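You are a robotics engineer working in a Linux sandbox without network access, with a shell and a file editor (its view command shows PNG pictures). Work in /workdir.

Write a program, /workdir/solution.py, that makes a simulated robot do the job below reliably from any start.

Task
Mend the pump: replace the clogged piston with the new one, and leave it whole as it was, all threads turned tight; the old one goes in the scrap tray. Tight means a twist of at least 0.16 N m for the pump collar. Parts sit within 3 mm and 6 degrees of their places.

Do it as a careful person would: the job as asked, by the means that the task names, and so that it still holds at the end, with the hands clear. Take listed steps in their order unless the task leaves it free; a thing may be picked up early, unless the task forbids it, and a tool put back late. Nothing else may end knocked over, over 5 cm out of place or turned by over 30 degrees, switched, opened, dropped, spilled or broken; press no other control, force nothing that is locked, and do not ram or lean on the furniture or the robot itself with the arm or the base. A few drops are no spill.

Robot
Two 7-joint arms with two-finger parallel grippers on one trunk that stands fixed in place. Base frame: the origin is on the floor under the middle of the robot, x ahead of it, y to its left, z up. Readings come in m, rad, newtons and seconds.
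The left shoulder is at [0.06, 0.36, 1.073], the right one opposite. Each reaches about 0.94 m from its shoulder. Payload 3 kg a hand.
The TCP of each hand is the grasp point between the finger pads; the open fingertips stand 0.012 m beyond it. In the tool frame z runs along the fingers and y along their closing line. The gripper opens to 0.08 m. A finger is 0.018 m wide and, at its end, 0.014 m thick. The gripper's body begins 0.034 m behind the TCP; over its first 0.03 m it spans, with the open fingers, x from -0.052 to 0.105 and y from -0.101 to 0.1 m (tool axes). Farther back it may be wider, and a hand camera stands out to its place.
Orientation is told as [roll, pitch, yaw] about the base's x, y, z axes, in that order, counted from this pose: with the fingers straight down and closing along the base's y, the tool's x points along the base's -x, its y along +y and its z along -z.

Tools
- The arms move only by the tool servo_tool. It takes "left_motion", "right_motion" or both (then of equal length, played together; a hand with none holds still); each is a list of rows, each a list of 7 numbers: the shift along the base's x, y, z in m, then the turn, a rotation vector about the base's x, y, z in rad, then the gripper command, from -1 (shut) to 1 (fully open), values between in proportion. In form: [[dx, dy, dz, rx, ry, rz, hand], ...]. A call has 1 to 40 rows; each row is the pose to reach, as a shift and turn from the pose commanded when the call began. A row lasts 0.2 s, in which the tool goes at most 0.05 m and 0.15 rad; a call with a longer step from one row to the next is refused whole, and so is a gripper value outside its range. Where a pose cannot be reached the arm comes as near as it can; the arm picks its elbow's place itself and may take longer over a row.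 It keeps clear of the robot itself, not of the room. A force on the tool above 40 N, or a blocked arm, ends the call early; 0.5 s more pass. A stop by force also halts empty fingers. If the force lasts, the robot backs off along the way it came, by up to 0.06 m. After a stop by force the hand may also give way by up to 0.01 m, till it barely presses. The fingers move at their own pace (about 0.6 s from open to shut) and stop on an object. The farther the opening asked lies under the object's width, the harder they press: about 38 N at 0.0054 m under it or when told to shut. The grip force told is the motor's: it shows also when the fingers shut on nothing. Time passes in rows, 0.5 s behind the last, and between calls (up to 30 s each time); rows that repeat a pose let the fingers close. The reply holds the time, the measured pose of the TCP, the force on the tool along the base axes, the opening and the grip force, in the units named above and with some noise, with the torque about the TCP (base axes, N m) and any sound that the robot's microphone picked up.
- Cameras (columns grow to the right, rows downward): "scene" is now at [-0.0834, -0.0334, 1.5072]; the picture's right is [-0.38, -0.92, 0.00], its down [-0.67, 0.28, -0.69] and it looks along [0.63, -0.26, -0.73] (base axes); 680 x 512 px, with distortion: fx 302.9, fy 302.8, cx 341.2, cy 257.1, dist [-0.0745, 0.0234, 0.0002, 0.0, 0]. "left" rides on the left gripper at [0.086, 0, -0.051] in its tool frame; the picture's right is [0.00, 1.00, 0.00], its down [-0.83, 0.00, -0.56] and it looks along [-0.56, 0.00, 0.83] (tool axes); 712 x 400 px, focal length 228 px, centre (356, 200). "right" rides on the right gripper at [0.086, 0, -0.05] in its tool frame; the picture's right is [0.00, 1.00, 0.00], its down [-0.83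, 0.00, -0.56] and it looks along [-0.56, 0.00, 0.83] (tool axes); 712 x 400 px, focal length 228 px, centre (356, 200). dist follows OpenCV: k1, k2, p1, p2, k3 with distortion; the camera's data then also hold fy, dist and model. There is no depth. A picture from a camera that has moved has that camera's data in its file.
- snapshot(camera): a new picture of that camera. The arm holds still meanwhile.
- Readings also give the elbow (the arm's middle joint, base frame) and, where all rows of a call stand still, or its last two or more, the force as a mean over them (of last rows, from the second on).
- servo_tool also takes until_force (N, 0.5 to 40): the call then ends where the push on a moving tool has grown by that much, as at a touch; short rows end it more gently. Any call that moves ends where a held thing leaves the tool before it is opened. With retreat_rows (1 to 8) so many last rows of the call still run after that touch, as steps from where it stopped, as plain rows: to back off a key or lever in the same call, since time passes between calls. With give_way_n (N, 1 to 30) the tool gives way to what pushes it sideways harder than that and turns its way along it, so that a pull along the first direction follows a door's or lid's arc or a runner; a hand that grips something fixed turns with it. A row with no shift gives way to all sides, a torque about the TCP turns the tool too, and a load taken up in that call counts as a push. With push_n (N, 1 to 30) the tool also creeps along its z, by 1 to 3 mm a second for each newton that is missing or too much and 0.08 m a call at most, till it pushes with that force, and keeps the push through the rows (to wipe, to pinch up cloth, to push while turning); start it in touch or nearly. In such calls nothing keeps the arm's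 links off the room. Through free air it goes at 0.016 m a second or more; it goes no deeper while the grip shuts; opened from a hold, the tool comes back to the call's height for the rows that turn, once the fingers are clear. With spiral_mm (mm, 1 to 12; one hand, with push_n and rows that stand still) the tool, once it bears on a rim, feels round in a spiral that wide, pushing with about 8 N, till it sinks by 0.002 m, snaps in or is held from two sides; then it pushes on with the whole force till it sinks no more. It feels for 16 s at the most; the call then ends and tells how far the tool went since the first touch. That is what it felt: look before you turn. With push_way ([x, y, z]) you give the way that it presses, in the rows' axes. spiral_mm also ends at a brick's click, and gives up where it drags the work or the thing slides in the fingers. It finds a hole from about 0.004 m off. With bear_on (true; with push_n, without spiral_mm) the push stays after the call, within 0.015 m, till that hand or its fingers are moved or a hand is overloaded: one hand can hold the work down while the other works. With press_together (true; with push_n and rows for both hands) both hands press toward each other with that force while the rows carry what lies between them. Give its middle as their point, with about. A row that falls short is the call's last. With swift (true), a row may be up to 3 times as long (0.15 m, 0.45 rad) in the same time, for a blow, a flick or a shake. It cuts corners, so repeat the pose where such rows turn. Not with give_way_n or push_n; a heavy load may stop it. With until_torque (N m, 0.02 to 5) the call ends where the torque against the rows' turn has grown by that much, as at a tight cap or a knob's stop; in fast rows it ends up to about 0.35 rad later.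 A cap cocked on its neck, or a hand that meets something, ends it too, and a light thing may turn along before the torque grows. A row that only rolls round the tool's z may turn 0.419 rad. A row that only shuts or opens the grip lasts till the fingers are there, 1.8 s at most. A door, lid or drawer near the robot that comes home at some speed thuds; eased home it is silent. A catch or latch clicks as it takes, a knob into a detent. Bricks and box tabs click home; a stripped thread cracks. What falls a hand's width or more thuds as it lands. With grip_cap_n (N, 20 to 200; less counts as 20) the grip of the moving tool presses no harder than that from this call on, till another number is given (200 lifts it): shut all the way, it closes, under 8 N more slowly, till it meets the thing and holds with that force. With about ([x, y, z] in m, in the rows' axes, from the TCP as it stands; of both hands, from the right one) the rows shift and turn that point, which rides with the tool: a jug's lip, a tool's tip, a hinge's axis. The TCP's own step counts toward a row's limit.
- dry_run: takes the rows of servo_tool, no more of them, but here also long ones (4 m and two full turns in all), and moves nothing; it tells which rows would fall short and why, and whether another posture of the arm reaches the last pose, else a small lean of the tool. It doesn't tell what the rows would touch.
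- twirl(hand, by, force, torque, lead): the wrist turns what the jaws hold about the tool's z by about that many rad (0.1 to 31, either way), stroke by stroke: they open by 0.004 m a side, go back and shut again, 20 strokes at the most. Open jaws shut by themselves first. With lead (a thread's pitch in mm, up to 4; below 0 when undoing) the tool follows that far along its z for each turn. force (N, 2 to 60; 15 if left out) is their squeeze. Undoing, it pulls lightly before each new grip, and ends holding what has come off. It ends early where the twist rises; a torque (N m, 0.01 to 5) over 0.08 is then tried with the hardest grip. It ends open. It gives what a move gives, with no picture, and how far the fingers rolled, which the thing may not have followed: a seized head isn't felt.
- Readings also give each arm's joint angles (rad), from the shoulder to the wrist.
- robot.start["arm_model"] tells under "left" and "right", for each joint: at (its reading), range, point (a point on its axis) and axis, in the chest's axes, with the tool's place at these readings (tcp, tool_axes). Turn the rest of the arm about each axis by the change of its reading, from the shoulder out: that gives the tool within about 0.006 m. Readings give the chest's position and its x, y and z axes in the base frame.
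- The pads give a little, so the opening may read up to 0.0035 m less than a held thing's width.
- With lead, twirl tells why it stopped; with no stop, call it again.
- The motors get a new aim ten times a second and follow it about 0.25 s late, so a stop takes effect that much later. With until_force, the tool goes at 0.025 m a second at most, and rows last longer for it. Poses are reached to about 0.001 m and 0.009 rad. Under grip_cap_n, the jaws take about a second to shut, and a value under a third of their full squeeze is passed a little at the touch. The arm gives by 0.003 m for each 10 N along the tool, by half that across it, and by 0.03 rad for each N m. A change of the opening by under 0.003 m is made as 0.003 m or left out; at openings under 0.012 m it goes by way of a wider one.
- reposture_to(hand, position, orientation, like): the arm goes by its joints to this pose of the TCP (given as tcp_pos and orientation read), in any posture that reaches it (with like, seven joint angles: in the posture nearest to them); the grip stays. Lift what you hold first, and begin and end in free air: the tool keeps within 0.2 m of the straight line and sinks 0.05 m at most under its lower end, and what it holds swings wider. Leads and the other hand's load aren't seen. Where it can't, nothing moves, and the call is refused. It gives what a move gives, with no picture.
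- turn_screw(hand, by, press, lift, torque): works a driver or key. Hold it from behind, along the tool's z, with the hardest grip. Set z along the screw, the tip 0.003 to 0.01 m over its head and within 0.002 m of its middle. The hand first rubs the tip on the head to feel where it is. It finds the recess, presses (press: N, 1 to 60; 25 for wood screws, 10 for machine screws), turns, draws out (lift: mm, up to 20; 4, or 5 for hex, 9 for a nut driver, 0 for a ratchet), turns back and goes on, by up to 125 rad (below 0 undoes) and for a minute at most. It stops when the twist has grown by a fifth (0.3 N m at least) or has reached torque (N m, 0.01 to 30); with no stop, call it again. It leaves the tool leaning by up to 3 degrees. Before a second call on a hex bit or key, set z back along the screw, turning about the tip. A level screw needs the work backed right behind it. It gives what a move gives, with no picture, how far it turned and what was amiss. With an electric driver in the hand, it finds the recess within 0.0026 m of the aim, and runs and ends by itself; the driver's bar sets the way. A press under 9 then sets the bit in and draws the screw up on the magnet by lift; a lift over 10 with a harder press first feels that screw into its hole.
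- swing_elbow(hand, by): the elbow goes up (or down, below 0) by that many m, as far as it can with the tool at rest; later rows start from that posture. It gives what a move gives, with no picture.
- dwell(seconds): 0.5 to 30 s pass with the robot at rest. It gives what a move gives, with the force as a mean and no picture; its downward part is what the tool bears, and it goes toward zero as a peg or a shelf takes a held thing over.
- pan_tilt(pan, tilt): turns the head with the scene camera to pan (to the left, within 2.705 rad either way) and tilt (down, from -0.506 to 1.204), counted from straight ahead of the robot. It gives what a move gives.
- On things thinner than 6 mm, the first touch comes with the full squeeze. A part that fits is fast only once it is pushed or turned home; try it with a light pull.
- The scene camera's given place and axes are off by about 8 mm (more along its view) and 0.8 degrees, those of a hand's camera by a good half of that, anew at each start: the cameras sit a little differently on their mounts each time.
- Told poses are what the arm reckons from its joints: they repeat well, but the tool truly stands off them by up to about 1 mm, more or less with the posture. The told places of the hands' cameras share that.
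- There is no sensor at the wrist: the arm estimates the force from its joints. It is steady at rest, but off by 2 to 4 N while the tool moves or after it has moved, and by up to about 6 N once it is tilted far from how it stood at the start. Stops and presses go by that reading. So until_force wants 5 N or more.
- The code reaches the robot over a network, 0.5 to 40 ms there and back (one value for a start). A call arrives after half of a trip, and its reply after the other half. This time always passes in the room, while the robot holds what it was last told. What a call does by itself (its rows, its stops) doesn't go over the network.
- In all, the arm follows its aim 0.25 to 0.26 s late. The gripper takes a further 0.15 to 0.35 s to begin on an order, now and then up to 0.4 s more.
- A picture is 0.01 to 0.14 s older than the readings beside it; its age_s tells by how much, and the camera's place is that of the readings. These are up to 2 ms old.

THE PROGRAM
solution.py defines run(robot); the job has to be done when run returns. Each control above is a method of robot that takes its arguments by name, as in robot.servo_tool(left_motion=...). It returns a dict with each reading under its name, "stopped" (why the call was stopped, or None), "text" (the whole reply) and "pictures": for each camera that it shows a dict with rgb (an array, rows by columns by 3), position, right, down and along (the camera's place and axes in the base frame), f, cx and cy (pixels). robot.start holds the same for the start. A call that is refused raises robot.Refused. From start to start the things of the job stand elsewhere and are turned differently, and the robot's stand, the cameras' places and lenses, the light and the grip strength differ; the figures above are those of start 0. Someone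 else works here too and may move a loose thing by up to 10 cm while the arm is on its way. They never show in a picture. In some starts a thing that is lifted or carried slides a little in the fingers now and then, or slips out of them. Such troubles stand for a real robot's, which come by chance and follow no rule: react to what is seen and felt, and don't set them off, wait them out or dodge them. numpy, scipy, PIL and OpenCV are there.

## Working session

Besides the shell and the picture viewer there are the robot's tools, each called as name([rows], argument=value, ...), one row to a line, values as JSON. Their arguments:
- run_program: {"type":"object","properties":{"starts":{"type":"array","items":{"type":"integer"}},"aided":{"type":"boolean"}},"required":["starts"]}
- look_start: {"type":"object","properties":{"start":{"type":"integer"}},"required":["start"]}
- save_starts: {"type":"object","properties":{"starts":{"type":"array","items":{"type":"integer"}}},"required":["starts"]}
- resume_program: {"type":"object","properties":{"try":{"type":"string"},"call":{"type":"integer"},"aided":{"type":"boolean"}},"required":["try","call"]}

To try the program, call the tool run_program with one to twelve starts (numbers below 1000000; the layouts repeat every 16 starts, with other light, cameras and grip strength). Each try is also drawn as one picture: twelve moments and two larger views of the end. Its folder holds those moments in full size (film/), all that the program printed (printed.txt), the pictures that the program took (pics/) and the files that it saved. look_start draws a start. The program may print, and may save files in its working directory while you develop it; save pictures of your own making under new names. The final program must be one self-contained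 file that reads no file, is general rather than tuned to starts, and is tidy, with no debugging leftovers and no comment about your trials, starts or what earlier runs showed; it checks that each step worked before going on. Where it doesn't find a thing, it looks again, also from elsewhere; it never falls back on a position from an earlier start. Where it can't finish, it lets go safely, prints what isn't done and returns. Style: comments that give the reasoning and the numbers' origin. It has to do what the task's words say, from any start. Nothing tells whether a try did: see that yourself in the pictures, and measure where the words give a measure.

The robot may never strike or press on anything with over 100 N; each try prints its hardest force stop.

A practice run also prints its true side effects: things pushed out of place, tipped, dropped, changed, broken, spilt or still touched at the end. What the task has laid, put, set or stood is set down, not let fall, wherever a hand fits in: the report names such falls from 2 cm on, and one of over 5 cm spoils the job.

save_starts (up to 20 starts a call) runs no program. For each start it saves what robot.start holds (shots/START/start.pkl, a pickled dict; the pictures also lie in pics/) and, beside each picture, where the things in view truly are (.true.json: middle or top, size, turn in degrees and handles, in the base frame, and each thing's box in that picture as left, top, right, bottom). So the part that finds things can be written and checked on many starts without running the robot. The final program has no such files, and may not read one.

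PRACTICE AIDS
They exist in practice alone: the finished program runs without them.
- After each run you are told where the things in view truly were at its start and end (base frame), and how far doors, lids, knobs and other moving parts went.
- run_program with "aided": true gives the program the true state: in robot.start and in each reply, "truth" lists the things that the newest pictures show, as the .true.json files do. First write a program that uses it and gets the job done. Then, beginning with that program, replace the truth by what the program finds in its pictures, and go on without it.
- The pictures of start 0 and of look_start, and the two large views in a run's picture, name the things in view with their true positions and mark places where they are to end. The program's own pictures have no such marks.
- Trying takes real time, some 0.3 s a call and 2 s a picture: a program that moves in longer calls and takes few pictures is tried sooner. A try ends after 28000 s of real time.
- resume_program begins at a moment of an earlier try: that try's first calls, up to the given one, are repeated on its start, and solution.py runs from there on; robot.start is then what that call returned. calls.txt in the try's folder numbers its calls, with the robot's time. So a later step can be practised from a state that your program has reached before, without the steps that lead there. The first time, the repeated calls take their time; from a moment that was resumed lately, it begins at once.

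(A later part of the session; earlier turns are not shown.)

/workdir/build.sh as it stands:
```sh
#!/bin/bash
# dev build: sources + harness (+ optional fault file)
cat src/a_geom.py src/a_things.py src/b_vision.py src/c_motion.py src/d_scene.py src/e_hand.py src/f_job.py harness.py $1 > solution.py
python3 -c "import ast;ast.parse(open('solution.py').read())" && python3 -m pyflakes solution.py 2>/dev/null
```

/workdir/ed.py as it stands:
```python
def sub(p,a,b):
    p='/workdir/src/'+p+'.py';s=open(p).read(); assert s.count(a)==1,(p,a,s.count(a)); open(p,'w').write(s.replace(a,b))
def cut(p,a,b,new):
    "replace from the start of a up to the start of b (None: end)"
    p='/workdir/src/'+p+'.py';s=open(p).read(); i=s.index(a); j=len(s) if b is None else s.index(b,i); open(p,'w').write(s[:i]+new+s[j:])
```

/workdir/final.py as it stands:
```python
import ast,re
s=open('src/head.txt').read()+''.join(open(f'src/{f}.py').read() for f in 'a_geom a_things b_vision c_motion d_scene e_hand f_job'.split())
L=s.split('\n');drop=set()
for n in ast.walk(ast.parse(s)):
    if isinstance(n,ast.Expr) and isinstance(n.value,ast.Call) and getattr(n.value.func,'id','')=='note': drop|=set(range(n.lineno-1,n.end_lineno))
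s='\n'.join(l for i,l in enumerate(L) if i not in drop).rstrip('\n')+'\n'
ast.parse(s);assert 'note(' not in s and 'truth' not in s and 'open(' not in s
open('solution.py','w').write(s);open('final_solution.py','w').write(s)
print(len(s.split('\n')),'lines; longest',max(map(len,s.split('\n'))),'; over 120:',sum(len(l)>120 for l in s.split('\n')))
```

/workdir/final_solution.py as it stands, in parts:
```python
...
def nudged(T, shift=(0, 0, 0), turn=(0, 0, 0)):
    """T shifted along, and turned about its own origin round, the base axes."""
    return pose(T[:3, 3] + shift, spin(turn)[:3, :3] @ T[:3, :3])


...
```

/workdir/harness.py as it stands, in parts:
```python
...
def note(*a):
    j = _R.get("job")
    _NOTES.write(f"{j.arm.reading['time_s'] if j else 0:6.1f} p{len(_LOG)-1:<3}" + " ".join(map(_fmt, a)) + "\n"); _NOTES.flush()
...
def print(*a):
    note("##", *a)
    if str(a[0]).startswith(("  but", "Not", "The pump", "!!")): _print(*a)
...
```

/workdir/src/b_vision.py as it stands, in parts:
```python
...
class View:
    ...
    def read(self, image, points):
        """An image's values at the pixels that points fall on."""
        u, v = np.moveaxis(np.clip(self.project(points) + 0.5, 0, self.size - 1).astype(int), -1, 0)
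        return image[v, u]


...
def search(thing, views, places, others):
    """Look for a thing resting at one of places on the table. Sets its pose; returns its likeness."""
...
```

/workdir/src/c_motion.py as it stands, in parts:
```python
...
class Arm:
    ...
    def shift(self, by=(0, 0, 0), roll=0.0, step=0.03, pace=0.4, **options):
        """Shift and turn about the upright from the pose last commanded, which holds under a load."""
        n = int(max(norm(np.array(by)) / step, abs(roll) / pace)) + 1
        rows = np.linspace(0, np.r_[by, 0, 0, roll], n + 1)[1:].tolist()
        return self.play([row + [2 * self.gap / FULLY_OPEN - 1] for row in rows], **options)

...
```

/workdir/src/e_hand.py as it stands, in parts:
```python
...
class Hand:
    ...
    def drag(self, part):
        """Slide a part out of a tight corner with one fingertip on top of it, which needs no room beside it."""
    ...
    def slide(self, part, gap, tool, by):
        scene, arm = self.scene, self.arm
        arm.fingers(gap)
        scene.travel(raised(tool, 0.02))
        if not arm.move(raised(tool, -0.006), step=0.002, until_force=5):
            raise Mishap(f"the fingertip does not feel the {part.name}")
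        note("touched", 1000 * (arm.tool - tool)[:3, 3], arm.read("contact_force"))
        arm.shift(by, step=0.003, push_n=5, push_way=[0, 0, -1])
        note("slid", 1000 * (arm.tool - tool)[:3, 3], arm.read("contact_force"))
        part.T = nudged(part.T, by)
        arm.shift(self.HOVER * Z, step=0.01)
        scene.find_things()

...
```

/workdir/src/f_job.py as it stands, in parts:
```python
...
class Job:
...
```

```bash
cd /workdir && awk '$1>450 && $1<800' runs/036_start84/notes.txt | grep -E '##|drag|touched|slid|check collar|find collar|plan| > |stops|held|lowered' | cut -c1-200 | head -40; head -3 runs/036_start84/calls.txt | cut -c1-200; grep -h -B2 "40 N" runs/0[23]*/notes.txt | cut -c1-170
```

```text
 455.6 p41 plan cost 0.00 0.01 [array([ 0.44, -0.01,  0.8 ,  0.  ,  0.  ,  0.  ,  1.05])]
 464.0 p42 held clogged piston 0.50 0.00 free 0.60 [-3.95 -2.09 10.48] [-0.85 -6.35  0.01]
 464.0 p43 plan cost 0.00 0.01 [array([ 0.44, -0.01,  0.8 ,  0.  ,  0.  ,  0.  ,  1.05])]
 467.6 p44 held clogged piston 0.50 0.00 free 0.62 [-7.65 -1.43 17.08] [ -2.43 -15.46   0.01]
 473.1 p44 lowered clogged piston [-0.13 -0.03 -0.26] [0. 0.]
 475.9 p45 ## put the new piston in
 475.9 p45 plan cost 0.80 0.01 [array([ 0.83,  0.01,  0.8 ,  0.11, -0.28,  0.  ,  3.51]), array([ 0.7 , -0.01,  0.86, -0.3 , -0.05,  0.  ,  1.74])]
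 494.1 p46 plan cost 0.10 0.01 [array([ 0.7 , -0.01,  0.86, -0.3 , -0.05,  0.  ,  1.74])]
 502.1 p47 held new piston 0.74 -0.72 free 0.77 [ 0.64 -0.11  3.07] [-0.32 -2.27 -0.07]
 508.0 p47 lowered new piston [-0.07  0.33 36.67] [0. 0.]
 514.9 p47 lowered new piston [ 0.43  0.03 -0.13] [0. 0.]
 517.8 p48 ## put the collar on
 517.8 p48 stops [11.03 11.03 11.04 11.04 11.04 11.04]
 517.8 p48 plan cost 1.45 0.05 [array([ 0.37, -0.1 ,  0.76, -0.14,  0.01,  0.  ,  1.52]), array([ 0.73, -0.13,  0.76, -0.14,  0.04,  0.  ,  1.29])]
 556.2 p49 check collar 0.85 <374.8 -101.8 760.5 lean 179.9 to -135 x -92.7>
 562.7 p49 plan cost 0.03 0.06 [array([ 0.73, -0.13,  0.76, -0.13,  0.06,  0.  ,  1.11])]
 571.6 p50 held collar 0.84 0.00 free 0.84 [-0.61  0.12 -0.2 ] [0.19 0.52 0.08]
 577.2 p50 lowered collar [ 0.07 -0.41  0.19] [0. 0.]
 580.0 p51 check collar 0.91 <729.9 -135.5 760.4 lean 180.0 to 86 x 73.6>
 580.0 p51 stops [8.55 8.99 8.99 9.12 9.14 9.16]
 580.0 p51 plan cost 3.17 0.05 [array([ 0.73, -0.14,  0.76,  0.29, -0.43,  0.  ,  0.59]), array([ 0.68, -0.14,  0.77,  0.93,  0.51, -0.  , -1.07])]
 614.3 p52 check collar 0.56 <731.2 -134.5 759.7 lean 179.8 to -141 x -146.2>
 620.9 p52 plan cost 1.13 0.06 [array([ 0.68, -0.14,  0.77,  0.93,  0.51, -0.  , -1.07])]
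 628.9 p53 held collar 0.99 0.00 free 0.99 [ 0.65 -0.33 -0.23] [ 0.05 -0.85 -0.03]
 634.3 p53 lowered collar [ 0.57 -0.14 -0.24] [0. 0.]
 637.2 p54 check collar 0.52 <683.7 -144.7 765.8 lean 93.0 to 119 x -60.3>
 637.2 p54 stops [4.7  4.7  4.7  4.7  4.71 4.71]
 637.2 p54 plan cost 3.68 0.05 [array([ 0.67, -0.13,  0.77, -0.17, -0.1 ,  0.  , -1.06]), array([ 0.68, -0.14,  0.77,  1.07,  0.11, -0.  , -1.46])]
 671.6 p55 check collar 0.22 <683.7 -151.1 761.9 lean 96.4 to 100 x 97.9>
 671.6 p55 ##   but: the collar is no longer where it was
 671.6 p55 ## get clear
 693.2 p59 check collar 0.10 <699.3 -9.8 820.6 lean 5.8 to 134 x 0.0>
 693.2 p59 check collar 0.04 <700.1 -5.9 852.9 lean 11.6 to 91 x 1.6>
 693.2 p59 find collar 0.48 <190.9 150.3 760.1 lean 180.0 to 6 x 83.6>
 719.9 p62 check collar 0.28 <188.8 150.3 760.0 lean 180.0 to 20 x 83.6>
 719.9 p62 find collar 0.53 <656.0 -159.1 754.8 lean 71.6 to -1 x 0.6>
 746.7 p65 check collar 0.33 <655.2 -164.6 760.1 lean 67.5 to 6 x 6.3>
 746.7 p65 find collar 0.44 <202.7 -126.9 767.3 lean 83.3 to -64 x -64.0>
 774.2 p68 check collar 0.29 <197.5 -125.5 770.3 lean 80.6 to -73 x -73.3>
 795.8 p72 check collar 0.33 <701.1 -14.0 815.6 lean 16.3 to -63 x -0.0>
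1 9.9 s servo_tool
2 13.1 s servo_tool
3 14.4 s servo_tool
 260.3 p24 plan cost 0.00 0.06 [array([ 0.75, -0.21,  0.85,  0.  ,  0.  ,  0.  ,  0.53])]
 264.7 p25 held collar 0.85 1.17 free 0.84 [-0.11 -0.93 -0.95] [ 0.08 -0.4  -0.01]
 271.7 p25 > stopped in row 17 (right hand): the force on the tool passed its limit at 40 N (the readings are from after the stop); the commanded pose is now the m
 275.6 p25 ##   but: stopped in row 17 (right hand): the force on the tool passed its limit at 40 N (the readings are from after the stop); the commanded pose is now the 
--
 304.1 p29 plan cost 0.00 0.05 [array([ 0.7 , -0.11,  0.85,  0.  ,  0.  ,  0.  ,  0.79])]
 308.5 p30 held collar 0.77 1.31 free 0.84 [ 0.18 -0.98 -1.63] [-0.86  0.52  0.01]
 315.4 p30 > stopped in row 18 (right hand): the force on the tool passed its limit at 40 N (the readings are from after the stop); the commanded pose is now the m
 319.4 p30 ##   but: stopped in row 18 (right hand): the force on the tool passed its limit at 40 N (the readings are from after the stop); the commanded pose is now the 
--
 103.4 p12 drag head 0 [ 0.63 -0.33  0.77  0.    0.    0.    0.37] [48.46 -9.54 -0.  ]
 139.8 p12 touched [ 0.64 -0.12  3.68] [-1.7  1.   1. ]
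 140.6 p12 > stopped in row 3 (right hand): the force on the tool passed its limit at 40 N (the readings are from after the stop); the commanded pose is now the me
 141.7 p12 ##   but: stopped in row 3 (right hand): the force on the tool passed its limit at 40 N (the readings are from after the stop); the commanded pose is now the m
--
 102.7 p12 drag head 0 [ 0.54 -0.29  0.77  0.    0.    0.    0.45] [ 30.82 -40.5   -0.  ]
 138.9 p12 touched [ 0.41 -0.27  3.24] [ 0.2 -0.3  0.4]
 139.6 p12 > stopped in row 2 (right hand): the force on the tool passed its limit at 40 N (the readings are from after the stop); the commanded pose is now the me
 140.5 p12 ##   but: stopped in row 2 (right hand): the force on the tool passed its limit at 40 N (the readings are from after the stop); the commanded pose is now the m
--
 234.3 p20 drag head 0 [ 0.59 -0.33  0.77  0.    0.    0.    0.37] [41.23 -7.66 -0.  ]
 275.7 p20 touched [ 0.16 -0.04  4.19] [-0.2  0.7 -1.9]
 276.5 p20 > stopped in row 3 (right hand): the force on the tool passed its limit at 40 N (the readings are from after the stop); the commanded pose is now the me
 277.5 p20 ##   but: stopped in row 3 (right hand): the force on the tool passed its limit at 40 N (the readings are from after the stop); the commanded pose is now the m
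--
 228.0 p20 drag head 0 [ 0.59 -0.13  0.77  0.    0.    0.    0.73] [44.23 -9.64 -0.  ]
 269.2 p20 touched [ 0.9  -0.47  3.74] [ 0.6 -1.8  2. ]
 269.9 p20 > stopped in row 8 (right hand): the force on the tool passed its limit at 40 N (the readings are from after the stop); the commanded pose is now the me
 271.9 p20 ##   but: stopped in row 8 (right hand): the force on the tool passed its limit at 40 N (the readings are from after the stop); the commanded pose is now the m
--
 347.1 p28 drag head 0 [ 0.63 -0.33  0.78  0.    0.    0.    0.37] [49.58 -9.84 -0.  ]
 388.9 p28 touched [-0.02 -0.15  1.03] [-0.9  0.6  0.5]
 388.9 p28 > stopped in row 9 (right hand): the force on the tool passed its limit at 40 N (the readings are from after the stop); the commanded pose is now the me
 391.2 p28 ##   but: stopped in row 9 (right hand): the force on the tool passed its limit at 40 N (the readings are from after the stop); the commanded pose is now the m
--
 207.2 p20 drag head 0 [ 0.54 -0.3   0.78  0.    0.    0.    0.44] [ 29.92 -36.74  -0.  ]
 249.1 p20 touched [0.21 0.33 0.14] [-0.2 -0.6 -0.3]
 249.1 p20 > stopped in row 4 (right hand): the force on the tool passed its limit at 40 N (the readings are from after the stop); the commanded pose is now the me
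 250.2 p20 ##   but: stopped in row 4 (right hand): the force on the tool passed its limit at 40 N (the readings are from after the stop); the commanded pose is now the m
--
 210.1 p20 drag head 0 [ 0.58 -0.33  0.78  0.    0.    0.    0.37] [48.55 -8.18 -0.  ]
 252.1 p20 touched [0.2  0.27 0.93] [-0.4  0.6 -0.9]
 252.1 p20 > stopped in row 16 (right hand): the force on the tool passed its limit at 40 N (the readings are from after the stop); the commanded pose is now the m
 255.8 p20 ##   but: stopped in row 16 (right hand): the force on the tool passed its limit at 40 N (the readings are from after the stop); the commanded pose is now the 
--
 370.8 p33 drag collar 0.08 [ 0.36 -0.13  0.77  0.    0.    0.    0.93] [109.54 -10.1   -0.  ]
 383.6 p33 touched [-0.4   0.27  0.14] [-0.3  0.3 -0.3]
 383.6 p33 > stopped in row 31 (right hand): the force on the tool passed its limit at 40 N (the readings are from after the stop); the commanded pose is now the m
 390.2 p33 ##   but: stopped in row 31 (right hand): the force on the tool passed its limit at 40 N (the readings are from after the stop); the commanded pose is now the 
```

```bash
cd /workdir && python3 - <<'EOF'
from ed import *
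sub('e_hand','''        arm.shift(by, step=0.003, push_n=5, push_way=[0, 0, -1])
''','''        arm.shift(-0.002 * Z)  # the arm gives, and so presses with about 7 N
        note("pressed", 1000 * (arm.tool - tool)[:3, 3], arm.read("contact_force"))
        start = arm.tool
        arm.shift(by, step=0.003, until_force=20)
''')
sub('e_hand','''        part.T = nudged(part.T, by)
''','''        part.T = nudged(part.T, (arm.tool - start)[:3, 3] * (1, 1, 0))
''')
EOF
cat > x_drag.py <<'EOF'

# ---- test: the parked head and collar are dragged about ----
_next = Job.next_step
_ST = dict(drags=0)
def _n(self):
    step = _next(self)
    if step and step[0].startswith("put the clogged"):
        if _ST["drags"] >= 8: return None
        _ST["drags"] += 1
        return "drag", lambda: self.hand.drag((self.scene.head, self.scene.collar)[_ST["drags"] % 4 == 0])
    return step
Job.next_step = _n
EOF
./build.sh x_drag.py
```

```text
(no output)
```

run_program(starts=[64,66])

```text
start 64: the program ran to its end; ended at 803 s after 290 calls; force stops 0; side effects: wj head on the floor; picture: runs/037_start64/film.png
truly, at the start (base frame, m): new piston middle [0.851, -0.356, 0.782], turned -106.0 degrees; pump collar middle [0.75, -0.21, 0.834], turned 0.0 degrees; pump head middle [0.75, -0.23, 0.884], turned 0.0 degrees; clogged piston middle [0.75, -0.21, 0.84], turned 0.0 degrees; scrap top [0.49, -0.21, 0.744], turned 0.0 degrees; leaflet middle [0.671, -0.022, 0.873], turned 1.0 degrees; splash guard middle [0.41, 0.343, 0.793], turned -180.0 degrees; scrap tray middle [0.49, -0.21, 0.755], turned 0.0 degrees; leaflet middle [0.705, 0.201, 0.873], turned -180.0 degrees; splash guard middle [0.41, 0.378, 0.793], turned -180.0 degrees; splash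 guard middle [0.41, 0.412, 0.793], turned -180.0 degrees
truly, at the end (base frame, m): new piston middle [0.851, -0.356, 0.782], turned -106.0 degrees; pump collar middle [0.75, -0.21, 0.834], turned 0.0 degrees; clogged piston middle [0.75, -0.21, 0.84], turned 0.0 degrees; scrap top [0.49, -0.21, 0.744], turned 0.0 degrees; splash guard middle [0.41, 0.447, 0.793], turned -180.0 degrees; splash guard middle [0.41, 0.412, 0.793], turned -180.0 degrees; leaflet middle [0.671, -0.022, 0.873], turned 1.0 degrees; splash guard middle [0.41, 0.378, 0.793], turned -180.0 degrees; splash guard middle [0.41, 0.343, 0.793], turned -180.0 degrees; scrap tray middle [0.49, -0.21, 0.755], turned 0.0 degrees
  but: stopped in row 3 (right hand): the held thing left the tool; the commanded pose is now the measured one
Not finished, because the head is not to be found. Still to do: find the parts, and all after it.

start 66: the program ran to its end; ended at 538 s after 340 calls; force stops 1, the hardest at 40 N; side effects: none; picture: runs/037_start66/film.png
truly, at the start (base frame, m): new piston middle [0.891, -0.462, 0.782], turned 105.0 degrees; pump collar middle [0.7, -0.29, 0.834], turned -45.0 degrees; pump head middle [0.686, -0.304, 0.884], turned -45.0 degrees; clogged piston middle [0.7, -0.29, 0.84], turned -45.0 degrees; scrap top [0.516, -0.106, 0.744], turned -45.0 degrees; leaflet middle [0.791, -0.128, 0.873], turned -46.0 degrees; scrap tray middle [0.516, -0.106, 0.755], turned -45.0 degrees
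truly, at the end (base frame, m): new piston middle [0.891, -0.462, 0.782], turned 105.0 degrees; pump collar middle [0.599, -0.361, 0.75], turned 164.0 degrees; pump head middle [0.533, -0.258, 0.752], turned -61.0 degrees; clogged piston middle [0.7, -0.29, 0.84], turned -45.0 degrees; scrap top [0.516, -0.106, 0.744], turned -45.0 degrees; leaflet middle [0.791, -0.128, 0.873], turned -46.0 degrees; scrap tray middle [0.516, -0.106, 0.755], turned -45.0 degrees
  but: stopped in row 17 (right hand): the force on the tool passed its limit at 40 N (the readings are from after the stop); the commanded pose is now the measured one
The pump is mended and the clogged piston is in the scrap tray.
```

```bash
cd /workdir && for d in runs/037_*; do echo $d; awk '$1>195' $d/notes.txt | grep -E 'but|drag [hc]|pressed|slid|(expect|check|find) (collar|head)' | python3 -c "
import sys,re
name=None
for l in sys.stdin:
    m=re.search(r'drag (\w+)',l)
    if m: name=m[1]; print(); print(name,l[l.rindex('['):].strip(),end=' '); continue
    if 'pressed' in l or 'slid' in l: print(re.sub(r'\s+',' ',l[11:].strip()),end=' ')
    elif name and name in l: print('|',re.sub(r' to .*','',l[11:].strip()).replace(name,''),end=' ')
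"; done
```

```text
runs/037_start64
runs/037_start66

head [-41.63  36.03  -0.  ] pressed [ 0.4 0.25 -0.07] [-1.9 -0.7 4.7] slid [-40.6 35.45 0.13] [ 1.7 -2.3 4. ] | expect  <496.3 -253.8 740.1 lean 0.0 | check  0.87 <494.7 -252.5 740.1 lean 0.0 
head [ 39.77 -32.37  -0.  ] pressed [-0.23 0.31 -0.1 ] [-2.9 -1.1 5.6] slid [ 39.17 -31.49 0.2 ] [-1.1 1.3 5.5] | expect  <534.1 -284.3 740.1 lean 0.0 | check  0.83 <532.5 -283.1 740.2 lean 0.0 
head [-36.83  30.16  -0.  ] pressed [0.57 0.47 0.01] [-3.1 -0.8 4.3] slid [-36.23 30.77 -0.09] [ 0.3 -2.3 4.4] | expect  <495.7 -252.8 740.2 lean 0.0 | check  0.79 <499.9 -255.4 740.1 lean 0.0 
collar [-36.41  46.24  -0.  ] pressed [0.31 0.53 2.76] [-0.3 -1.4 3.4] slid [-35.99 45.53 2.86] [ 1.1 -1.4 3.6] | expect  <559.1 -318.1 737.4 lean 0.1 | check  0.98 <560.3 -318.7 737.5 lean 0.1 
head [59.17  9.47 -0.  ] pressed [ 0.22 -0.09 -0.24] [-3.1 -0.5 6.3] slid [59.32 9.41 0.06] [-3. -0.6 5.4] | expect  <559.3 -246.1 740.1 lean 0.0 | check  0.91 <559.2 -246.1 740.2 lean 0.0 
head [-52.92 -10.39  -0.  ] pressed [ 0.51 -0.13 0.19] [-2.6 -1.6 5.9] slid [-51.79 -9.83 -0.01] [0.6 1. 4.2] | expect  <506.9 -255.8 740.2 lean 0.0 | check  0.83 <506.2 -255.0 740.2 lean 0.1 
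head [53.16  8.88 -0.  ] pressed [-0.19 0.48 0.21] [-2.1 -2. 6.4] | expect  <506.2 -255.0 740.2 lean 0.1 | check  0.20 <497.6 -257.3 740.2 lean 0.1 | expect  <700.0 -289.7 871.9 lean 0.0 | check  0.19 <700.4 -291.0 859.7 lean 7.3 | find  0.91 <549.4 -247.3 740.1 lean 0.0 
collar [ 37.44 -44.3   -0.  ] pressed [1.14 0.49 2.48] [-2.2 -1.7 5.5] slid [ 37.94 -42.61 2.58] [-1.7 2.3 4.3] | expect  <597.1 -361.8 737.8 lean 0.2 | check  0.98 <597.4 -361.0 737.5 lean 0.2 
```

```bash
cd /workdir && awk '$1>60 && $1<135' runs/037_start64/notes.txt | grep -v expect | cut -c1-170 | head -30; ls runs/037_start64 runs/037_start64/film; grep -h -B3 "left the tool" runs/*/notes.txt | grep -E " > " | wc -l; for f in $(grep -l "left the tool" runs/*/notes.txt); do echo "$f: $(grep -E '##' $f | grep -B1 -m1 'left the tool' | cut -c1-60 | tr '\n' ' ')"; done
```

```text
  68.7 p9  palm -2.43
  69.6 p9  pump 0.84 <750.4 -211.0 740.1 lean 0.0 to 0 x 0.1> head 0.95 <750.3 -211.0 872.2 lean 0.0 to 0 x -90.0> mount <0.7 0.8 -0.4 lean 0.4 to 62 x -0.4>
  69.6 p9  find scrap tray 0.80 <489.8 -211.9 740.2 lean 0.2 to -170 x 0.0>
  69.6 p9  check collar 0.84 <750.5 -211.0 823.6 lean 0.3 to -74 x 0.1>
  69.6 p9  check head 0.96 <750.2 -210.9 872.3 lean 0.5 to -46 x -89.9>
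  69.6 p9  find new piston 0.79 <852.8 -357.5 740.1 lean 0.1 to -150 x -62.1>
  69.6 p9  ## take the head off
  69.6 p9  plan cost 0.64 0.03 [array([ 0.75, -0.21,  0.89,  0.01,  0.01, -0.  ,  1.57]), array([ 0.75, -0.21,  0.89,  0.01,  0.01, -0.  ,  1.57])]
  82.2 p10 check head 0.93 <750.0 -211.3 872.4 lean 0.2 to 144 x -89.9>
  86.8 p10 > heard: pop
  88.7 p10 ## put the head by
  88.7 p10 plan cost 0.00 0.03 [array([ 0.63, -0.32,  0.76,  0.  ,  0.  ,  0.  ,  0.52])]
  88.7 p10 plan cost 0.00 0.03 [array([ 0.63, -0.32,  0.76,  0.  ,  0.  ,  0.  ,  0.52])]
  88.7 p10 > heard: thud
  88.7 p10 > stopped in row 3 (right hand): the held thing left the tool; the commanded pose is now the measured one
  90.2 p10 ##   but: stopped in row 3 (right hand): the held thing left the tool; the commanded pose is now the measured one
  90.2 p10 ## get clear
  90.2 p10 > heard: thud, thud
 112.2 p14 check scrap tray 0.76 <489.9 -211.7 740.1 lean 0.4 to -163 x 0.0>
 112.2 p14 check collar 0.94 <750.5 -210.9 823.2 lean 0.9 to -86 x 0.2>
 112.2 p14 check head 0.05 <748.6 -209.2 867.5 lean 7.5 to 138 x -80.6>
 112.2 p14 way round head 0.71 0.00 <782.7 -377.3 748.3 lean 94.5 to 96 x 6.0>
 112.2 p14 find head 0.71 <782.7 -377.3 748.3 lean 94.5 to 96 x 6.0>
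runs/037_start64:
calls.txt
film
film.png
log.json
notes.txt
pics
printed.txt
solution.py
table.npz

runs/037_start64/film:
00_0s.png
01_27s.png
02_45s.png
03_69s.png
04_89s.png
05_125s.png
06_180s.png
07_281s.png
08_354s.png
09_526s.png
10_654s.png
11_803s.png
15
runs/017_start3/notes.txt:  168.1 p19 ## put the new piston in  183.2 p20 ##   but: stopped in row 6 (right hand): the held 
runs/023_start36/notes.txt:   80.8 p10 ## put the head by   83.2 p10 ##   but: stopped in row 5 (right hand): the held 
runs/023_start38/notes.txt:  194.8 p15 ## put the clogged piston in the tray  207.8 p16 ##   but: stopped in row 3 (right hand): the held 
runs/024_start51/notes.txt:  284.1 p28 ## put the new piston in  354.8 p32 ##   but: stopped in row 9 (right hand): the held 
runs/026_start102/notes.txt:  232.0 p20 ## put the new piston in  254.0 p21 ##   but: stopped in row 13 (right hand): the hel 
runs/026_start105/notes.txt:   82.0 p10 ## put the head by   85.0 p10 ##   but: stopped in row 7 (right hand): the held 
runs/026_start109/notes.txt:  495.4 p34 ## press the head on  507.6 p35 ##   but: stopped in row 1 (right hand): the held 
runs/030_start64/notes.txt:  512.7 p35 ## put the clogged piston in the tray  531.0 p36 ##   but: stopped in row 18 (right hand): the hel 
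runs/031_start87/notes.txt:  338.1 p33 ## put the new piston in  355.1 p34 ##   but: stopped in row 9 (right hand): the held 
runs/037_start64/notes.txt:   88.7 p10 ## put the head by   90.2 p10 ##   but: stopped in row 3 (right hand): the held 
```

View /workdir/runs/037_start64/film.png

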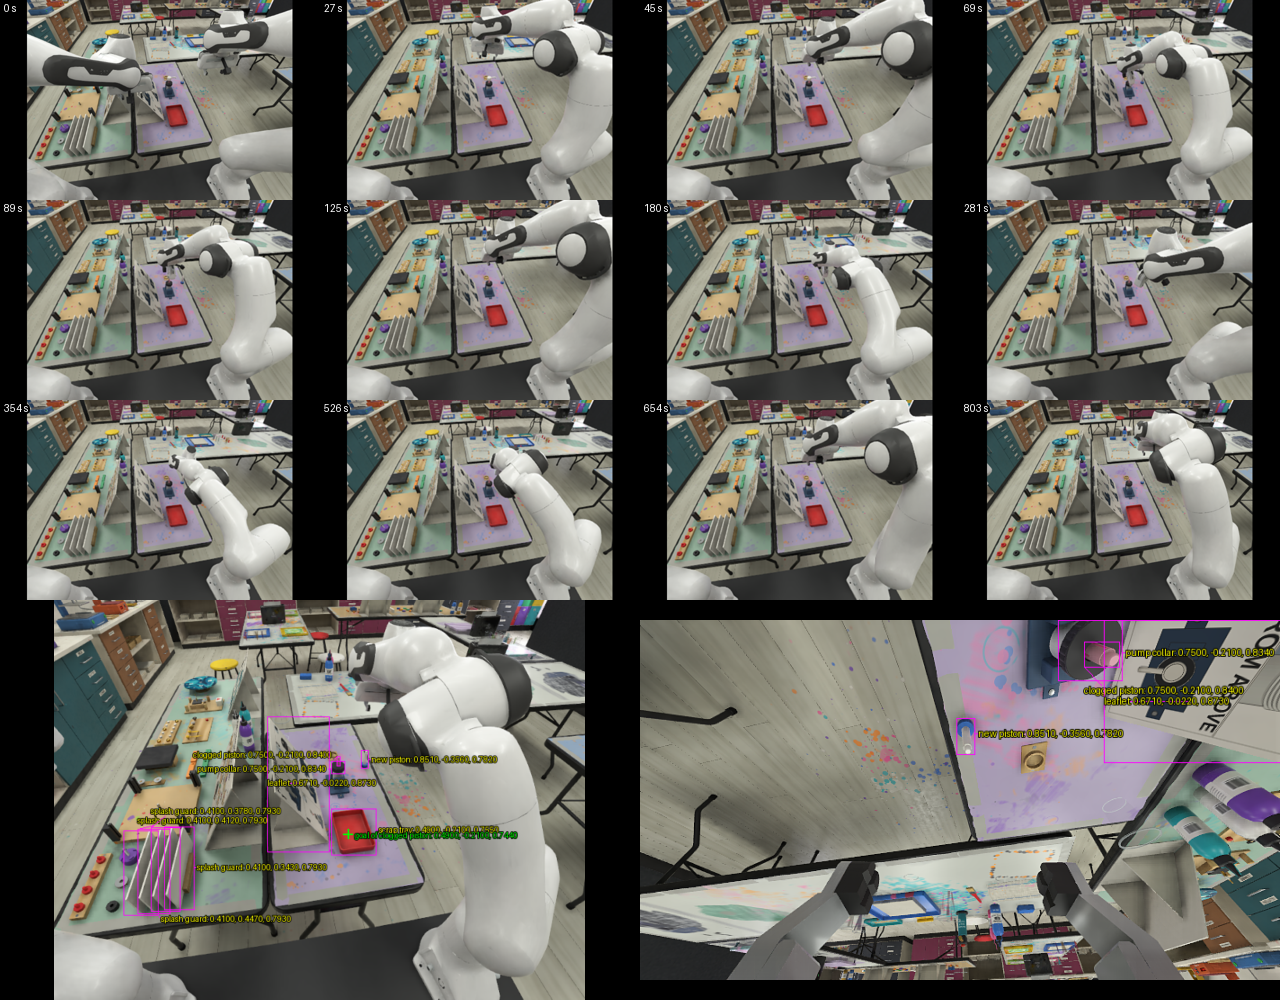

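```bash
cd /workdir && python3 final.py && python3 unused.py && grep -n -i -E "inject|harness|debug|note|truth|trial|start [0-9]" solution.py; md5sum solution.py
```

```text
1667 lines; longest 120 ; over 120: 0
never read: {'run', '_'}
undefined: set()
3a0aa7d0531fe323a8fb9cd0849e84fa  solution.py
```

run_program(starts=[200,201,202,203,204,205,206,207,208,209,210,211])

```text
start 200: the program ran to its end; ended at 465 s after 301 calls; force stops 0; side effects: none; picture: runs/038_start200/film.png
truly, at the start (base frame, m): new piston middle [0.764, -0.144, 0.782], turned -147.0 degrees; pump collar middle [0.7, -0.06, 0.834], turned 0.0 degrees; pump head middle [0.7, -0.08, 0.884], turned 0.0 degrees; clogged piston middle [0.7, -0.06, 0.84], turned 0.0 degrees; scrap top [0.44, -0.06, 0.744], turned 0.0 degrees; leaflet middle [0.701, 0.127, 0.873], turned 3.0 degrees; leaflet middle [0.655, 0.351, 0.873], turned 180.0 degrees; scrap tray middle [0.44, -0.06, 0.755], turned 0.0 degrees
truly, at the end (base frame, m): new piston middle [0.7, -0.061, 0.841], turned -99.0 degrees; pump collar middle [0.7, -0.06, 0.834], turned -149.0 degrees; pump head middle [0.7, -0.08, 0.884], turned 0.0 degrees; clogged piston middle [0.439, -0.059, 0.786], turned 20.0 degrees; scrap top [0.44, -0.06, 0.744], turned 0.0 degrees; leaflet middle [0.701, 0.127, 0.873], turned 3.0 degrees; scrap tray middle [0.44, -0.06, 0.755], turned 0.0 degrees; splash guard middle [0.36, 0.492, 0.793], turned 180.0 degrees; splash guard middle [0.36, 0.527, 0.793], turned 180.0 degrees; splash guard middle [0.36, 0.562, 0.793], turned 180.0 degrees; splash guard middle [0.36, 0.597, 0.793], turned 180.0 degrees
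find the pump
take the head off
put the head by
unscrew the collar
put the collar by
put the clogged piston in the tray
put the new piston in
put the collar on
tighten the collar
press the head on
  but: the head is no longer where it was
get clear
press the head on
look the work over
The pump is mended and the clogged piston is in the scrap tray.

start 201: the program ran to its end; ended at 444 s after 284 calls; force stops 0; side effects: none; picture: runs/038_start201/film.png
truly, at the start (base frame, m): new piston middle [0.859, 0.037, 0.782], turned -146.0 degrees; pump collar middle [0.7, -0.01, 0.834], turned 0.0 degrees; pump head middle [0.7, -0.03, 0.884], turned 0.0 degrees; clogged piston middle [0.7, -0.01, 0.84], turned 0.0 degrees; scrap top [0.44, -0.01, 0.744], turned 0.0 degrees; leaflet middle [0.684, 0.18, 0.873], turned 1.0 degrees; leaflet middle [0.655, 0.401, 0.873], turned 180.0 degrees; scrap tray middle [0.44, -0.01, 0.755], turned 0.0 degrees
truly, at the end (base frame, m): new piston middle [0.7, -0.01, 0.841], turned 125.0 degrees; pump collar middle [0.7, -0.01, 0.834], turned -145.0 degrees; pump head middle [0.7, -0.03, 0.884], turned -1.0 degrees; clogged piston middle [0.44, -0.008, 0.786], turned 10.0 degrees; scrap top [0.44, -0.01, 0.744], turned 0.0 degrees; leaflet middle [0.684, 0.18, 0.873], turned 1.0 degrees; scrap tray middle [0.44, -0.01, 0.755], turned 0.0 degrees; splash guard middle [0.36, 0.542, 0.793], turned 180.0 degrees; splash guard middle [0.36, 0.577, 0.793], turned 180.0 degrees; splash guard middle [0.36, 0.612, 0.793], turned 180.0 degrees; splash guard middle [0.36, 0.647, 0.793], turned 180.0 degrees
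find the pump
take the head off
put the head by
unscrew the collar
put the collar by
put the clogged piston in the tray
put the new piston in
put the collar on
tighten the collar
press the head on
look the work over
The pump is mended and the clogged piston is in the scrap tray.

start 202: the program ran to its end; ended at 470 s after 289 calls; force stops 0; side effects: none; picture: runs/038_start202/film.png
truly, at the start (base frame, m): new piston middle [0.791, -0.565, 0.782], turned 118.0 degrees; pump collar middle [0.7, -0.29, 0.834], turned -45.0 degrees; pump head middle [0.686, -0.304, 0.884], turned -45.0 degrees; clogged piston middle [0.7, -0.29, 0.84], turned -45.0 degrees; scrap top [0.516, -0.106, 0.744], turned -45.0 degrees; scrap tray middle [0.516, -0.106, 0.755], turned -45.0 degrees
truly, at the end (base frame, m): new piston middle [0.699, -0.29, 0.841], turned 138.0 degrees; pump collar middle [0.7, -0.29, 0.834], turned 160.0 degrees; pump head middle [0.686, -0.304, 0.884], turned -45.0 degrees; clogged piston middle [0.519, -0.104, 0.786], turned -26.0 degrees; scrap top [0.516, -0.106, 0.744], turned -45.0 degrees; leaflet middle [0.821, -0.14, 0.873], turned -44.0 degrees; scrap tray middle [0.516, -0.106, 0.755], turned -45.0 degrees
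find the pump
take the head off
put the head by
unscrew the collar
put the collar by
put the clogged piston in the tray
put the new piston in
put the collar on
tighten the collar
press the head on
look the work over
The pump is mended and the clogged piston is in the scrap tray.

start 203: the program ran to its end; ended at 440 s after 273 calls; force stops 0; side effects: none; picture: runs/038_start203/film.png
truly, at the start (base frame, m): new piston middle [0.824, -0.252, 0.782], turned -31.0 degrees; pump collar middle [0.7, -0.16, 0.834], turned 0.0 degrees; pump head middle [0.7, -0.18, 0.884], turned 0.0 degrees; clogged piston middle [0.7, -0.16, 0.84], turned 0.0 degrees; scrap top [0.44, -0.16, 0.744], turned 0.0 degrees; scrap tray middle [0.44, -0.16, 0.755], turned 0.0 degrees; leaflet middle [0.655, 0.251, 0.873], turned -180.0 degrees; leaflet middle [0.744, 0.025, 0.873], turned -3.0 degrees
truly, at the end (base frame, m): new piston middle [0.7, -0.16, 0.84], turned -23.0 degrees; pump collar middle [0.7, -0.16, 0.834], turned -153.0 degrees; pump head middle [0.7, -0.18, 0.884], turned 0.0 degrees; clogged piston middle [0.44, -0.16, 0.786], turned 10.0 degrees; scrap top [0.44, -0.16, 0.744], turned 0.0 degrees; leaflet middle [0.744, 0.025, 0.873], turned -3.0 degrees; scrap tray middle [0.44, -0.16, 0.755], turned 0.0 degrees; splash guard middle [0.36, 0.497, 0.793], turned -180.0 degrees; splash guard middle [0.36, 0.462, 0.793], turned -180.0 degrees; splash guard middle [0.36, 0.428, 0.793], turned -180.0 degrees; splash guard middle [0.36, 0.393, 0.793], turned -180.0 degrees
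find the pump
take the head off
put the head by
unscrew the collar
put the collar by
put the clogged piston in the tray
put the new piston in
put the collar on
tighten the collar
press the head on
look the work over
The pump is mended and the clogged piston is in the scrap tray.

start 204: the program ran to its end; ended at 469 s after 283 calls; force stops 0; side effects: none; picture: runs/038_start204/film.png
truly, at the start (base frame, m): new piston middle [0.81, -0.058, 0.782], turned 133.0 degrees; pump collar middle [0.7, -0.01, 0.834], turned 0.0 degrees; pump head middle [0.7, -0.03, 0.884], turned 0.0 degrees; clogged piston middle [0.7, -0.01, 0.84], turned 0.0 degrees; scrap top [0.44, -0.01, 0.744], turned 0.0 degrees; leaflet middle [0.621, 0.176, 0.873], turned 2.0 degrees; leaflet middle [0.655, 0.401, 0.873], turned 180.0 degrees; scrap tray middle [0.44, -0.01, 0.755], turned 0.0 degrees
truly, at the end (base frame, m): new piston middle [0.7, -0.01, 0.84], turned 31.0 degrees; pump collar middle [0.7, -0.01, 0.834], turned -143.0 degrees; pump head middle [0.7, -0.03, 0.884], turned 0.0 degrees; clogged piston middle [0.44, -0.007, 0.786], turned 10.0 degrees; scrap top [0.44, -0.01, 0.744], turned 0.0 degrees; leaflet middle [0.621, 0.176, 0.873], turned 2.0 degrees; scrap tray middle [0.44, -0.01, 0.755], turned 0.0 degrees; splash guard middle [0.36, 0.542, 0.793], turned 180.0 degrees; splash guard middle [0.36, 0.577, 0.793], turned 180.0 degrees; splash guard middle [0.36, 0.612, 0.793], turned 180.0 degrees; splash guard middle [0.36, 0.647, 0.793], turned 180.0 degrees
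find the pump
take the head off
put the head by
unscrew the collar
put the collar by
put the clogged piston in the tray
put the new piston in
put the collar on
tighten the collar
press the head on
look the work over
The pump is mended and the clogged piston is in the scrap tray.

start 205: the program ran to its end; ended at 511 s after 308 calls; force stops 0; side effects: none; picture: runs/038_start205/film.png
truly, at the start (base frame, m): new piston middle [0.795, -0.023, 0.756], turned -100.0 degrees; pump collar middle [0.7, -0.01, 0.834], turned 0.0 degrees; pump head middle [0.7, -0.03, 0.884], turned 0.0 degrees; clogged piston middle [0.7, -0.01, 0.84], turned 0.0 degrees; scrap top [0.44, -0.01, 0.744], turned 0.0 degrees; leaflet middle [0.669, 0.182, 0.873], turned -1.0 degrees; leaflet middle [0.655, 0.401, 0.873], turned 180.0 degrees; scrap tray middle [0.44, -0.01, 0.755], turned 0.0 degrees
truly, at the end (base frame, m): new piston middle [0.7, -0.011, 0.84], turned 80.0 degrees; pump collar middle [0.7, -0.01, 0.834], turned -142.0 degrees; pump head middle [0.7, -0.03, 0.884], turned 0.0 degrees; clogged piston middle [0.44, -0.009, 0.786], turned 11.0 degrees; scrap top [0.44, -0.01, 0.744], turned 0.0 degrees; leaflet middle [0.669, 0.182, 0.873], turned -1.0 degrees; scrap tray middle [0.44, -0.01, 0.755], turned 0.0 degrees; splash guard middle [0.36, 0.542, 0.793], turned 180.0 degrees; splash guard middle [0.36, 0.577, 0.793], turned 180.0 degrees; splash guard middle [0.36, 0.612, 0.793], turned 180.0 degrees; splash guard middle [0.36, 0.647, 0.793], turned 180.0 degrees
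find the pump
take the head off
put the head by
unscrew the collar
put the collar by
put the clogged piston in the tray
put the new piston in
put the collar on
tighten the collar
press the head on
look the work over
The pump is mended and the clogged piston is in the scrap tray.

start 206: the program ran to its end; ended at 433 s after 275 calls; force stops 0; side effects: none; picture: runs/038_start206/film.png
truly, at the start (base frame, m): new piston middle [0.71, -0.215, 0.782], turned 64.0 degrees; pump collar middle [0.7, -0.11, 0.834], turned 0.0 degrees; pump head middle [0.7, -0.13, 0.884], turned 0.0 degrees; clogged piston middle [0.7, -0.11, 0.84], turned 0.0 degrees; scrap top [0.44, -0.11, 0.744], turned 0.0 degrees; leaflet middle [0.751, 0.085, 0.873], turned -1.0 degrees; leaflet middle [0.655, 0.301, 0.873], turned -180.0 degrees; scrap tray middle [0.44, -0.11, 0.755], turned 0.0 degrees
truly, at the end (base frame, m): new piston middle [0.7, -0.111, 0.841], turned 58.0 degrees; pump collar middle [0.7, -0.11, 0.834], turned -146.0 degrees; pump head middle [0.7, -0.13, 0.884], turned 0.0 degrees; clogged piston middle [0.439, -0.109, 0.786], turned 10.0 degrees; scrap top [0.44, -0.11, 0.744], turned 0.0 degrees; leaflet middle [0.751, 0.085, 0.873], turned -1.0 degrees; scrap tray middle [0.44, -0.11, 0.755], turned 0.0 degrees; splash guard middle [0.36, 0.512, 0.793], turned -180.0 degrees; splash guard middle [0.36, 0.478, 0.793], turned -180.0 degrees; splash guard middle [0.36, 0.547, 0.793], turned -180.0 degrees; splash guard middle [0.36, 0.443, 0.793], turned -180.0 degrees
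find the pump
take the head off
put the head by
unscrew the collar
put the collar by
put the clogged piston in the tray
put the new piston in
put the collar on
tighten the collar
press the head on
look the work over
The pump is mended and the clogged piston is in the scrap tray.

start 207: the program ran to its end; ended at 461 s after 282 calls; force stops 0; side effects: none; picture: runs/038_start207/film.png
truly, at the start (base frame, m): new piston middle [0.841, -0.011, 0.782], turned -39.0 degrees; pump collar middle [0.7, -0.06, 0.834], turned 0.0 degrees; pump head middle [0.7, -0.08, 0.884], turned 0.0 degrees; clogged piston middle [0.7, -0.06, 0.84], turned 0.0 degrees; scrap top [0.44, -0.06, 0.744], turned 0.0 degrees; leaflet middle [0.719, 0.127, 0.873], turned 0.0 degrees; leaflet middle [0.655, 0.351, 0.873], turned 180.0 degrees; scrap tray middle [0.44, -0.06, 0.755], turned 0.0 degrees
truly, at the end (base frame, m): new piston middle [0.7, -0.061, 0.84], turned -170.0 degrees; pump collar middle [0.7, -0.06, 0.834], turned -148.0 degrees; pump head middle [0.7, -0.08, 0.884], turned 0.0 degrees; clogged piston middle [0.439, -0.06, 0.786], turned 20.0 degrees; scrap top [0.44, -0.06, 0.744], turned 0.0 degrees; leaflet middle [0.719, 0.127, 0.873], turned 0.0 degrees; scrap tray middle [0.44, -0.06, 0.755], turned 0.0 degrees; splash guard middle [0.36, 0.492, 0.793], turned 180.0 degrees; splash guard middle [0.36, 0.527, 0.793], turned 180.0 degrees; splash guard middle [0.36, 0.562, 0.793], turned 180.0 degrees; splash guard middle [0.36, 0.597, 0.793], turned 180.0 degrees
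find the pump
take the head off
put the head by
unscrew the collar
put the collar by
put the clogged piston in the tray
put the new piston in
put the collar on
tighten the collar
press the head on
look the work over
The pump is mended and the clogged piston is in the scrap tray.

start 208: the program ran to its end; ended at 495 s after 311 calls; force stops 0; side effects: none; picture: runs/038_start208/film.png
truly, at the start (base frame, m): new piston middle [0.851, -0.356, 0.782], turned -106.0 degrees; pump collar middle [0.75, -0.21, 0.834], turned 0.0 degrees; pump head middle [0.75, -0.23, 0.884], turned 0.0 degrees; clogged piston middle [0.75, -0.21, 0.84], turned 0.0 degrees; scrap top [0.49, -0.21, 0.744], turned 0.0 degrees; leaflet middle [0.671, -0.022, 0.873], turned 1.0 degrees; leaflet middle [0.705, 0.201, 0.873], turned -180.0 degrees; scrap tray middle [0.49, -0.21, 0.755], turned 0.0 degrees
truly, at the end (base frame, m): new piston middle [0.751, -0.21, 0.841], turned -89.0 degrees; pump collar middle [0.75, -0.21, 0.834], turned 167.0 degrees; pump head middle [0.75, -0.23, 0.884], turned 0.0 degrees; clogged piston middle [0.49, -0.21, 0.786], turned 10.0 degrees; scrap top [0.49, -0.21, 0.744], turned 0.0 degrees; leaflet middle [0.671, -0.022, 0.873], turned 1.0 degrees; scrap tray middle [0.49, -0.21, 0.755], turned 0.0 degrees; splash guard middle [0.41, 0.447, 0.793], turned -180.0 degrees; splash guard middle [0.41, 0.412, 0.793], turned -180.0 degrees; splash guard middle [0.41, 0.378, 0.793], turned -180.0 degrees; splash guard middle [0.41, 0.343, 0.793], turned -180.0 degrees
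find the pump
take the head off
put the head by
unscrew the collar
put the collar by
put the clogged piston in the tray
put the new piston in
put the collar on
  but: the collar is no longer where it was
get clear
put the collar on
tighten the collar
press the head on
look the work over
The pump is mended and the clogged piston is in the scrap tray.

start 209: the program ran to its end; ended at 475 s after 307 calls; force stops 0; side effects: none; picture: runs/038_start209/film.png
truly, at the start (base frame, m): new piston middle [0.671, -0.097, 0.782], turned 163.0 degrees; pump collar middle [0.75, -0.01, 0.834], turned 0.0 degrees; pump head middle [0.75, -0.03, 0.884], turned 0.0 degrees; clogged piston middle [0.75, -0.01, 0.84], turned 0.0 degrees; scrap top [0.49, -0.01, 0.744], turned 0.0 degrees; leaflet middle [0.729, 0.175, 0.873], turned 3.0 degrees; scrap tray middle [0.49, -0.01, 0.755], turned 0.0 degrees
truly, at the end (base frame, m): new piston middle [0.75, -0.011, 0.84], turned 168.0 degrees; pump collar middle [0.75, -0.01, 0.834], turned -152.0 degrees; pump head middle [0.75, -0.03, 0.884], turned 0.0 degrees; clogged piston middle [0.49, -0.009, 0.786], turned 20.0 degrees; scrap top [0.49, -0.01, 0.744], turned 0.0 degrees; leaflet middle [0.729, 0.175, 0.873], turned 3.0 degrees; scrap tray middle [0.49, -0.01, 0.755], turned 0.0 degrees; splash guard middle [0.41, 0.542, 0.793], turned 180.0 degrees; splash guard middle [0.41, 0.577, 0.793], turned 180.0 degrees; splash guard middle [0.41, 0.612, 0.793], turned 180.0 degrees; splash guard middle [0.41, 0.647, 0.793], turned 180.0 degrees
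find the pump
take the head off
put the head by
unscrew the collar
put the collar by
put the clogged piston in the tray
put the new piston in
put the collar on
tighten the collar
press the head on
look the work over
The pump is mended and the clogged piston is in the scrap tray.

start 210: the program ran to its end; ended at 465 s after 285 calls; force stops 0; side effects: none; picture: runs/038_start210/film.png
truly, at the start (base frame, m): new piston middle [0.891, -0.462, 0.782], turned 105.0 degrees; pump collar middle [0.7, -0.29, 0.834], turned -45.0 degrees; pump head middle [0.686, -0.304, 0.884], turned -45.0 degrees; clogged piston middle [0.7, -0.29, 0.84], turned -45.0 degrees; scrap top [0.516, -0.106, 0.744], turned -45.0 degrees; scrap tray middle [0.516, -0.106, 0.755], turned -45.0 degrees; leaflet middle [0.791, -0.128, 0.873], turned -46.0 degrees
truly, at the end (base frame, m): new piston middle [0.699, -0.29, 0.841], turned -45.0 degrees; pump collar middle [0.7, -0.29, 0.834], turned 169.0 degrees; pump head middle [0.686, -0.304, 0.884], turned -44.0 degrees; clogged piston middle [0.518, -0.104, 0.786], turned -26.0 degrees; scrap top [0.516, -0.106, 0.744], turned -45.0 degrees; leaflet middle [0.791, -0.128, 0.873], turned -46.0 degrees; scrap tray middle [0.516, -0.106, 0.755], turned -45.0 degrees
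find the pump
take the head off
put the head by
unscrew the collar
put the collar by
put the clogged piston in the tray
put the new piston in
put the collar on
tighten the collar
press the head on
look the work over
The pump is mended and the clogged piston is in the scrap tray.

start 211: the program ran to its end; ended at 430 s after 274 calls; force stops 0; side effects: none; picture: runs/038_start211/film.png
truly, at the start (base frame, m): new piston middle [0.855, -0.22, 0.782], turned -111.0 degrees; pump collar middle [0.7, -0.11, 0.834], turned 0.0 degrees; pump head middle [0.7, -0.13, 0.884], turned 0.0 degrees; clogged piston middle [0.7, -0.11, 0.84], turned 0.0 degrees; scrap top [0.44, -0.11, 0.744], turned 0.0 degrees; leaflet middle [0.706, 0.085, 0.873], turned -1.0 degrees; leaflet middle [0.655, 0.301, 0.873], turned -180.0 degrees
truly, at the end (base frame, m): new piston middle [0.7, -0.11, 0.841], turned 105.0 degrees; pump collar middle [0.7, -0.11, 0.834], turned -149.0 degrees; pump head middle [0.7, -0.13, 0.884], turned 1.0 degrees; clogged piston middle [0.438, -0.11, 0.786], turned 11.0 degrees; scrap top [0.44, -0.11, 0.744], turned 0.0 degrees; leaflet middle [0.706, 0.085, 0.873], turned -1.0 degrees; scrap tray middle [0.44, -0.11, 0.755], turned 0.0 degrees; splash guard middle [0.36, 0.512, 0.793], turned -180.0 degrees; splash guard middle [0.36, 0.478, 0.793], turned -180.0 degrees; splash guard middle [0.36, 0.547, 0.793], turned -180.0 degrees; splash guard middle [0.36, 0.443, 0.793], turned -180.0 degrees
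find the pump
take the head off
put the head by
unscrew the collar
put the collar by
put the clogged piston in the tray
put the new piston in
put the collar on
tighten the collar
press the head on
look the work over
The pump is mended and the clogged piston is in the scrap tray.
```

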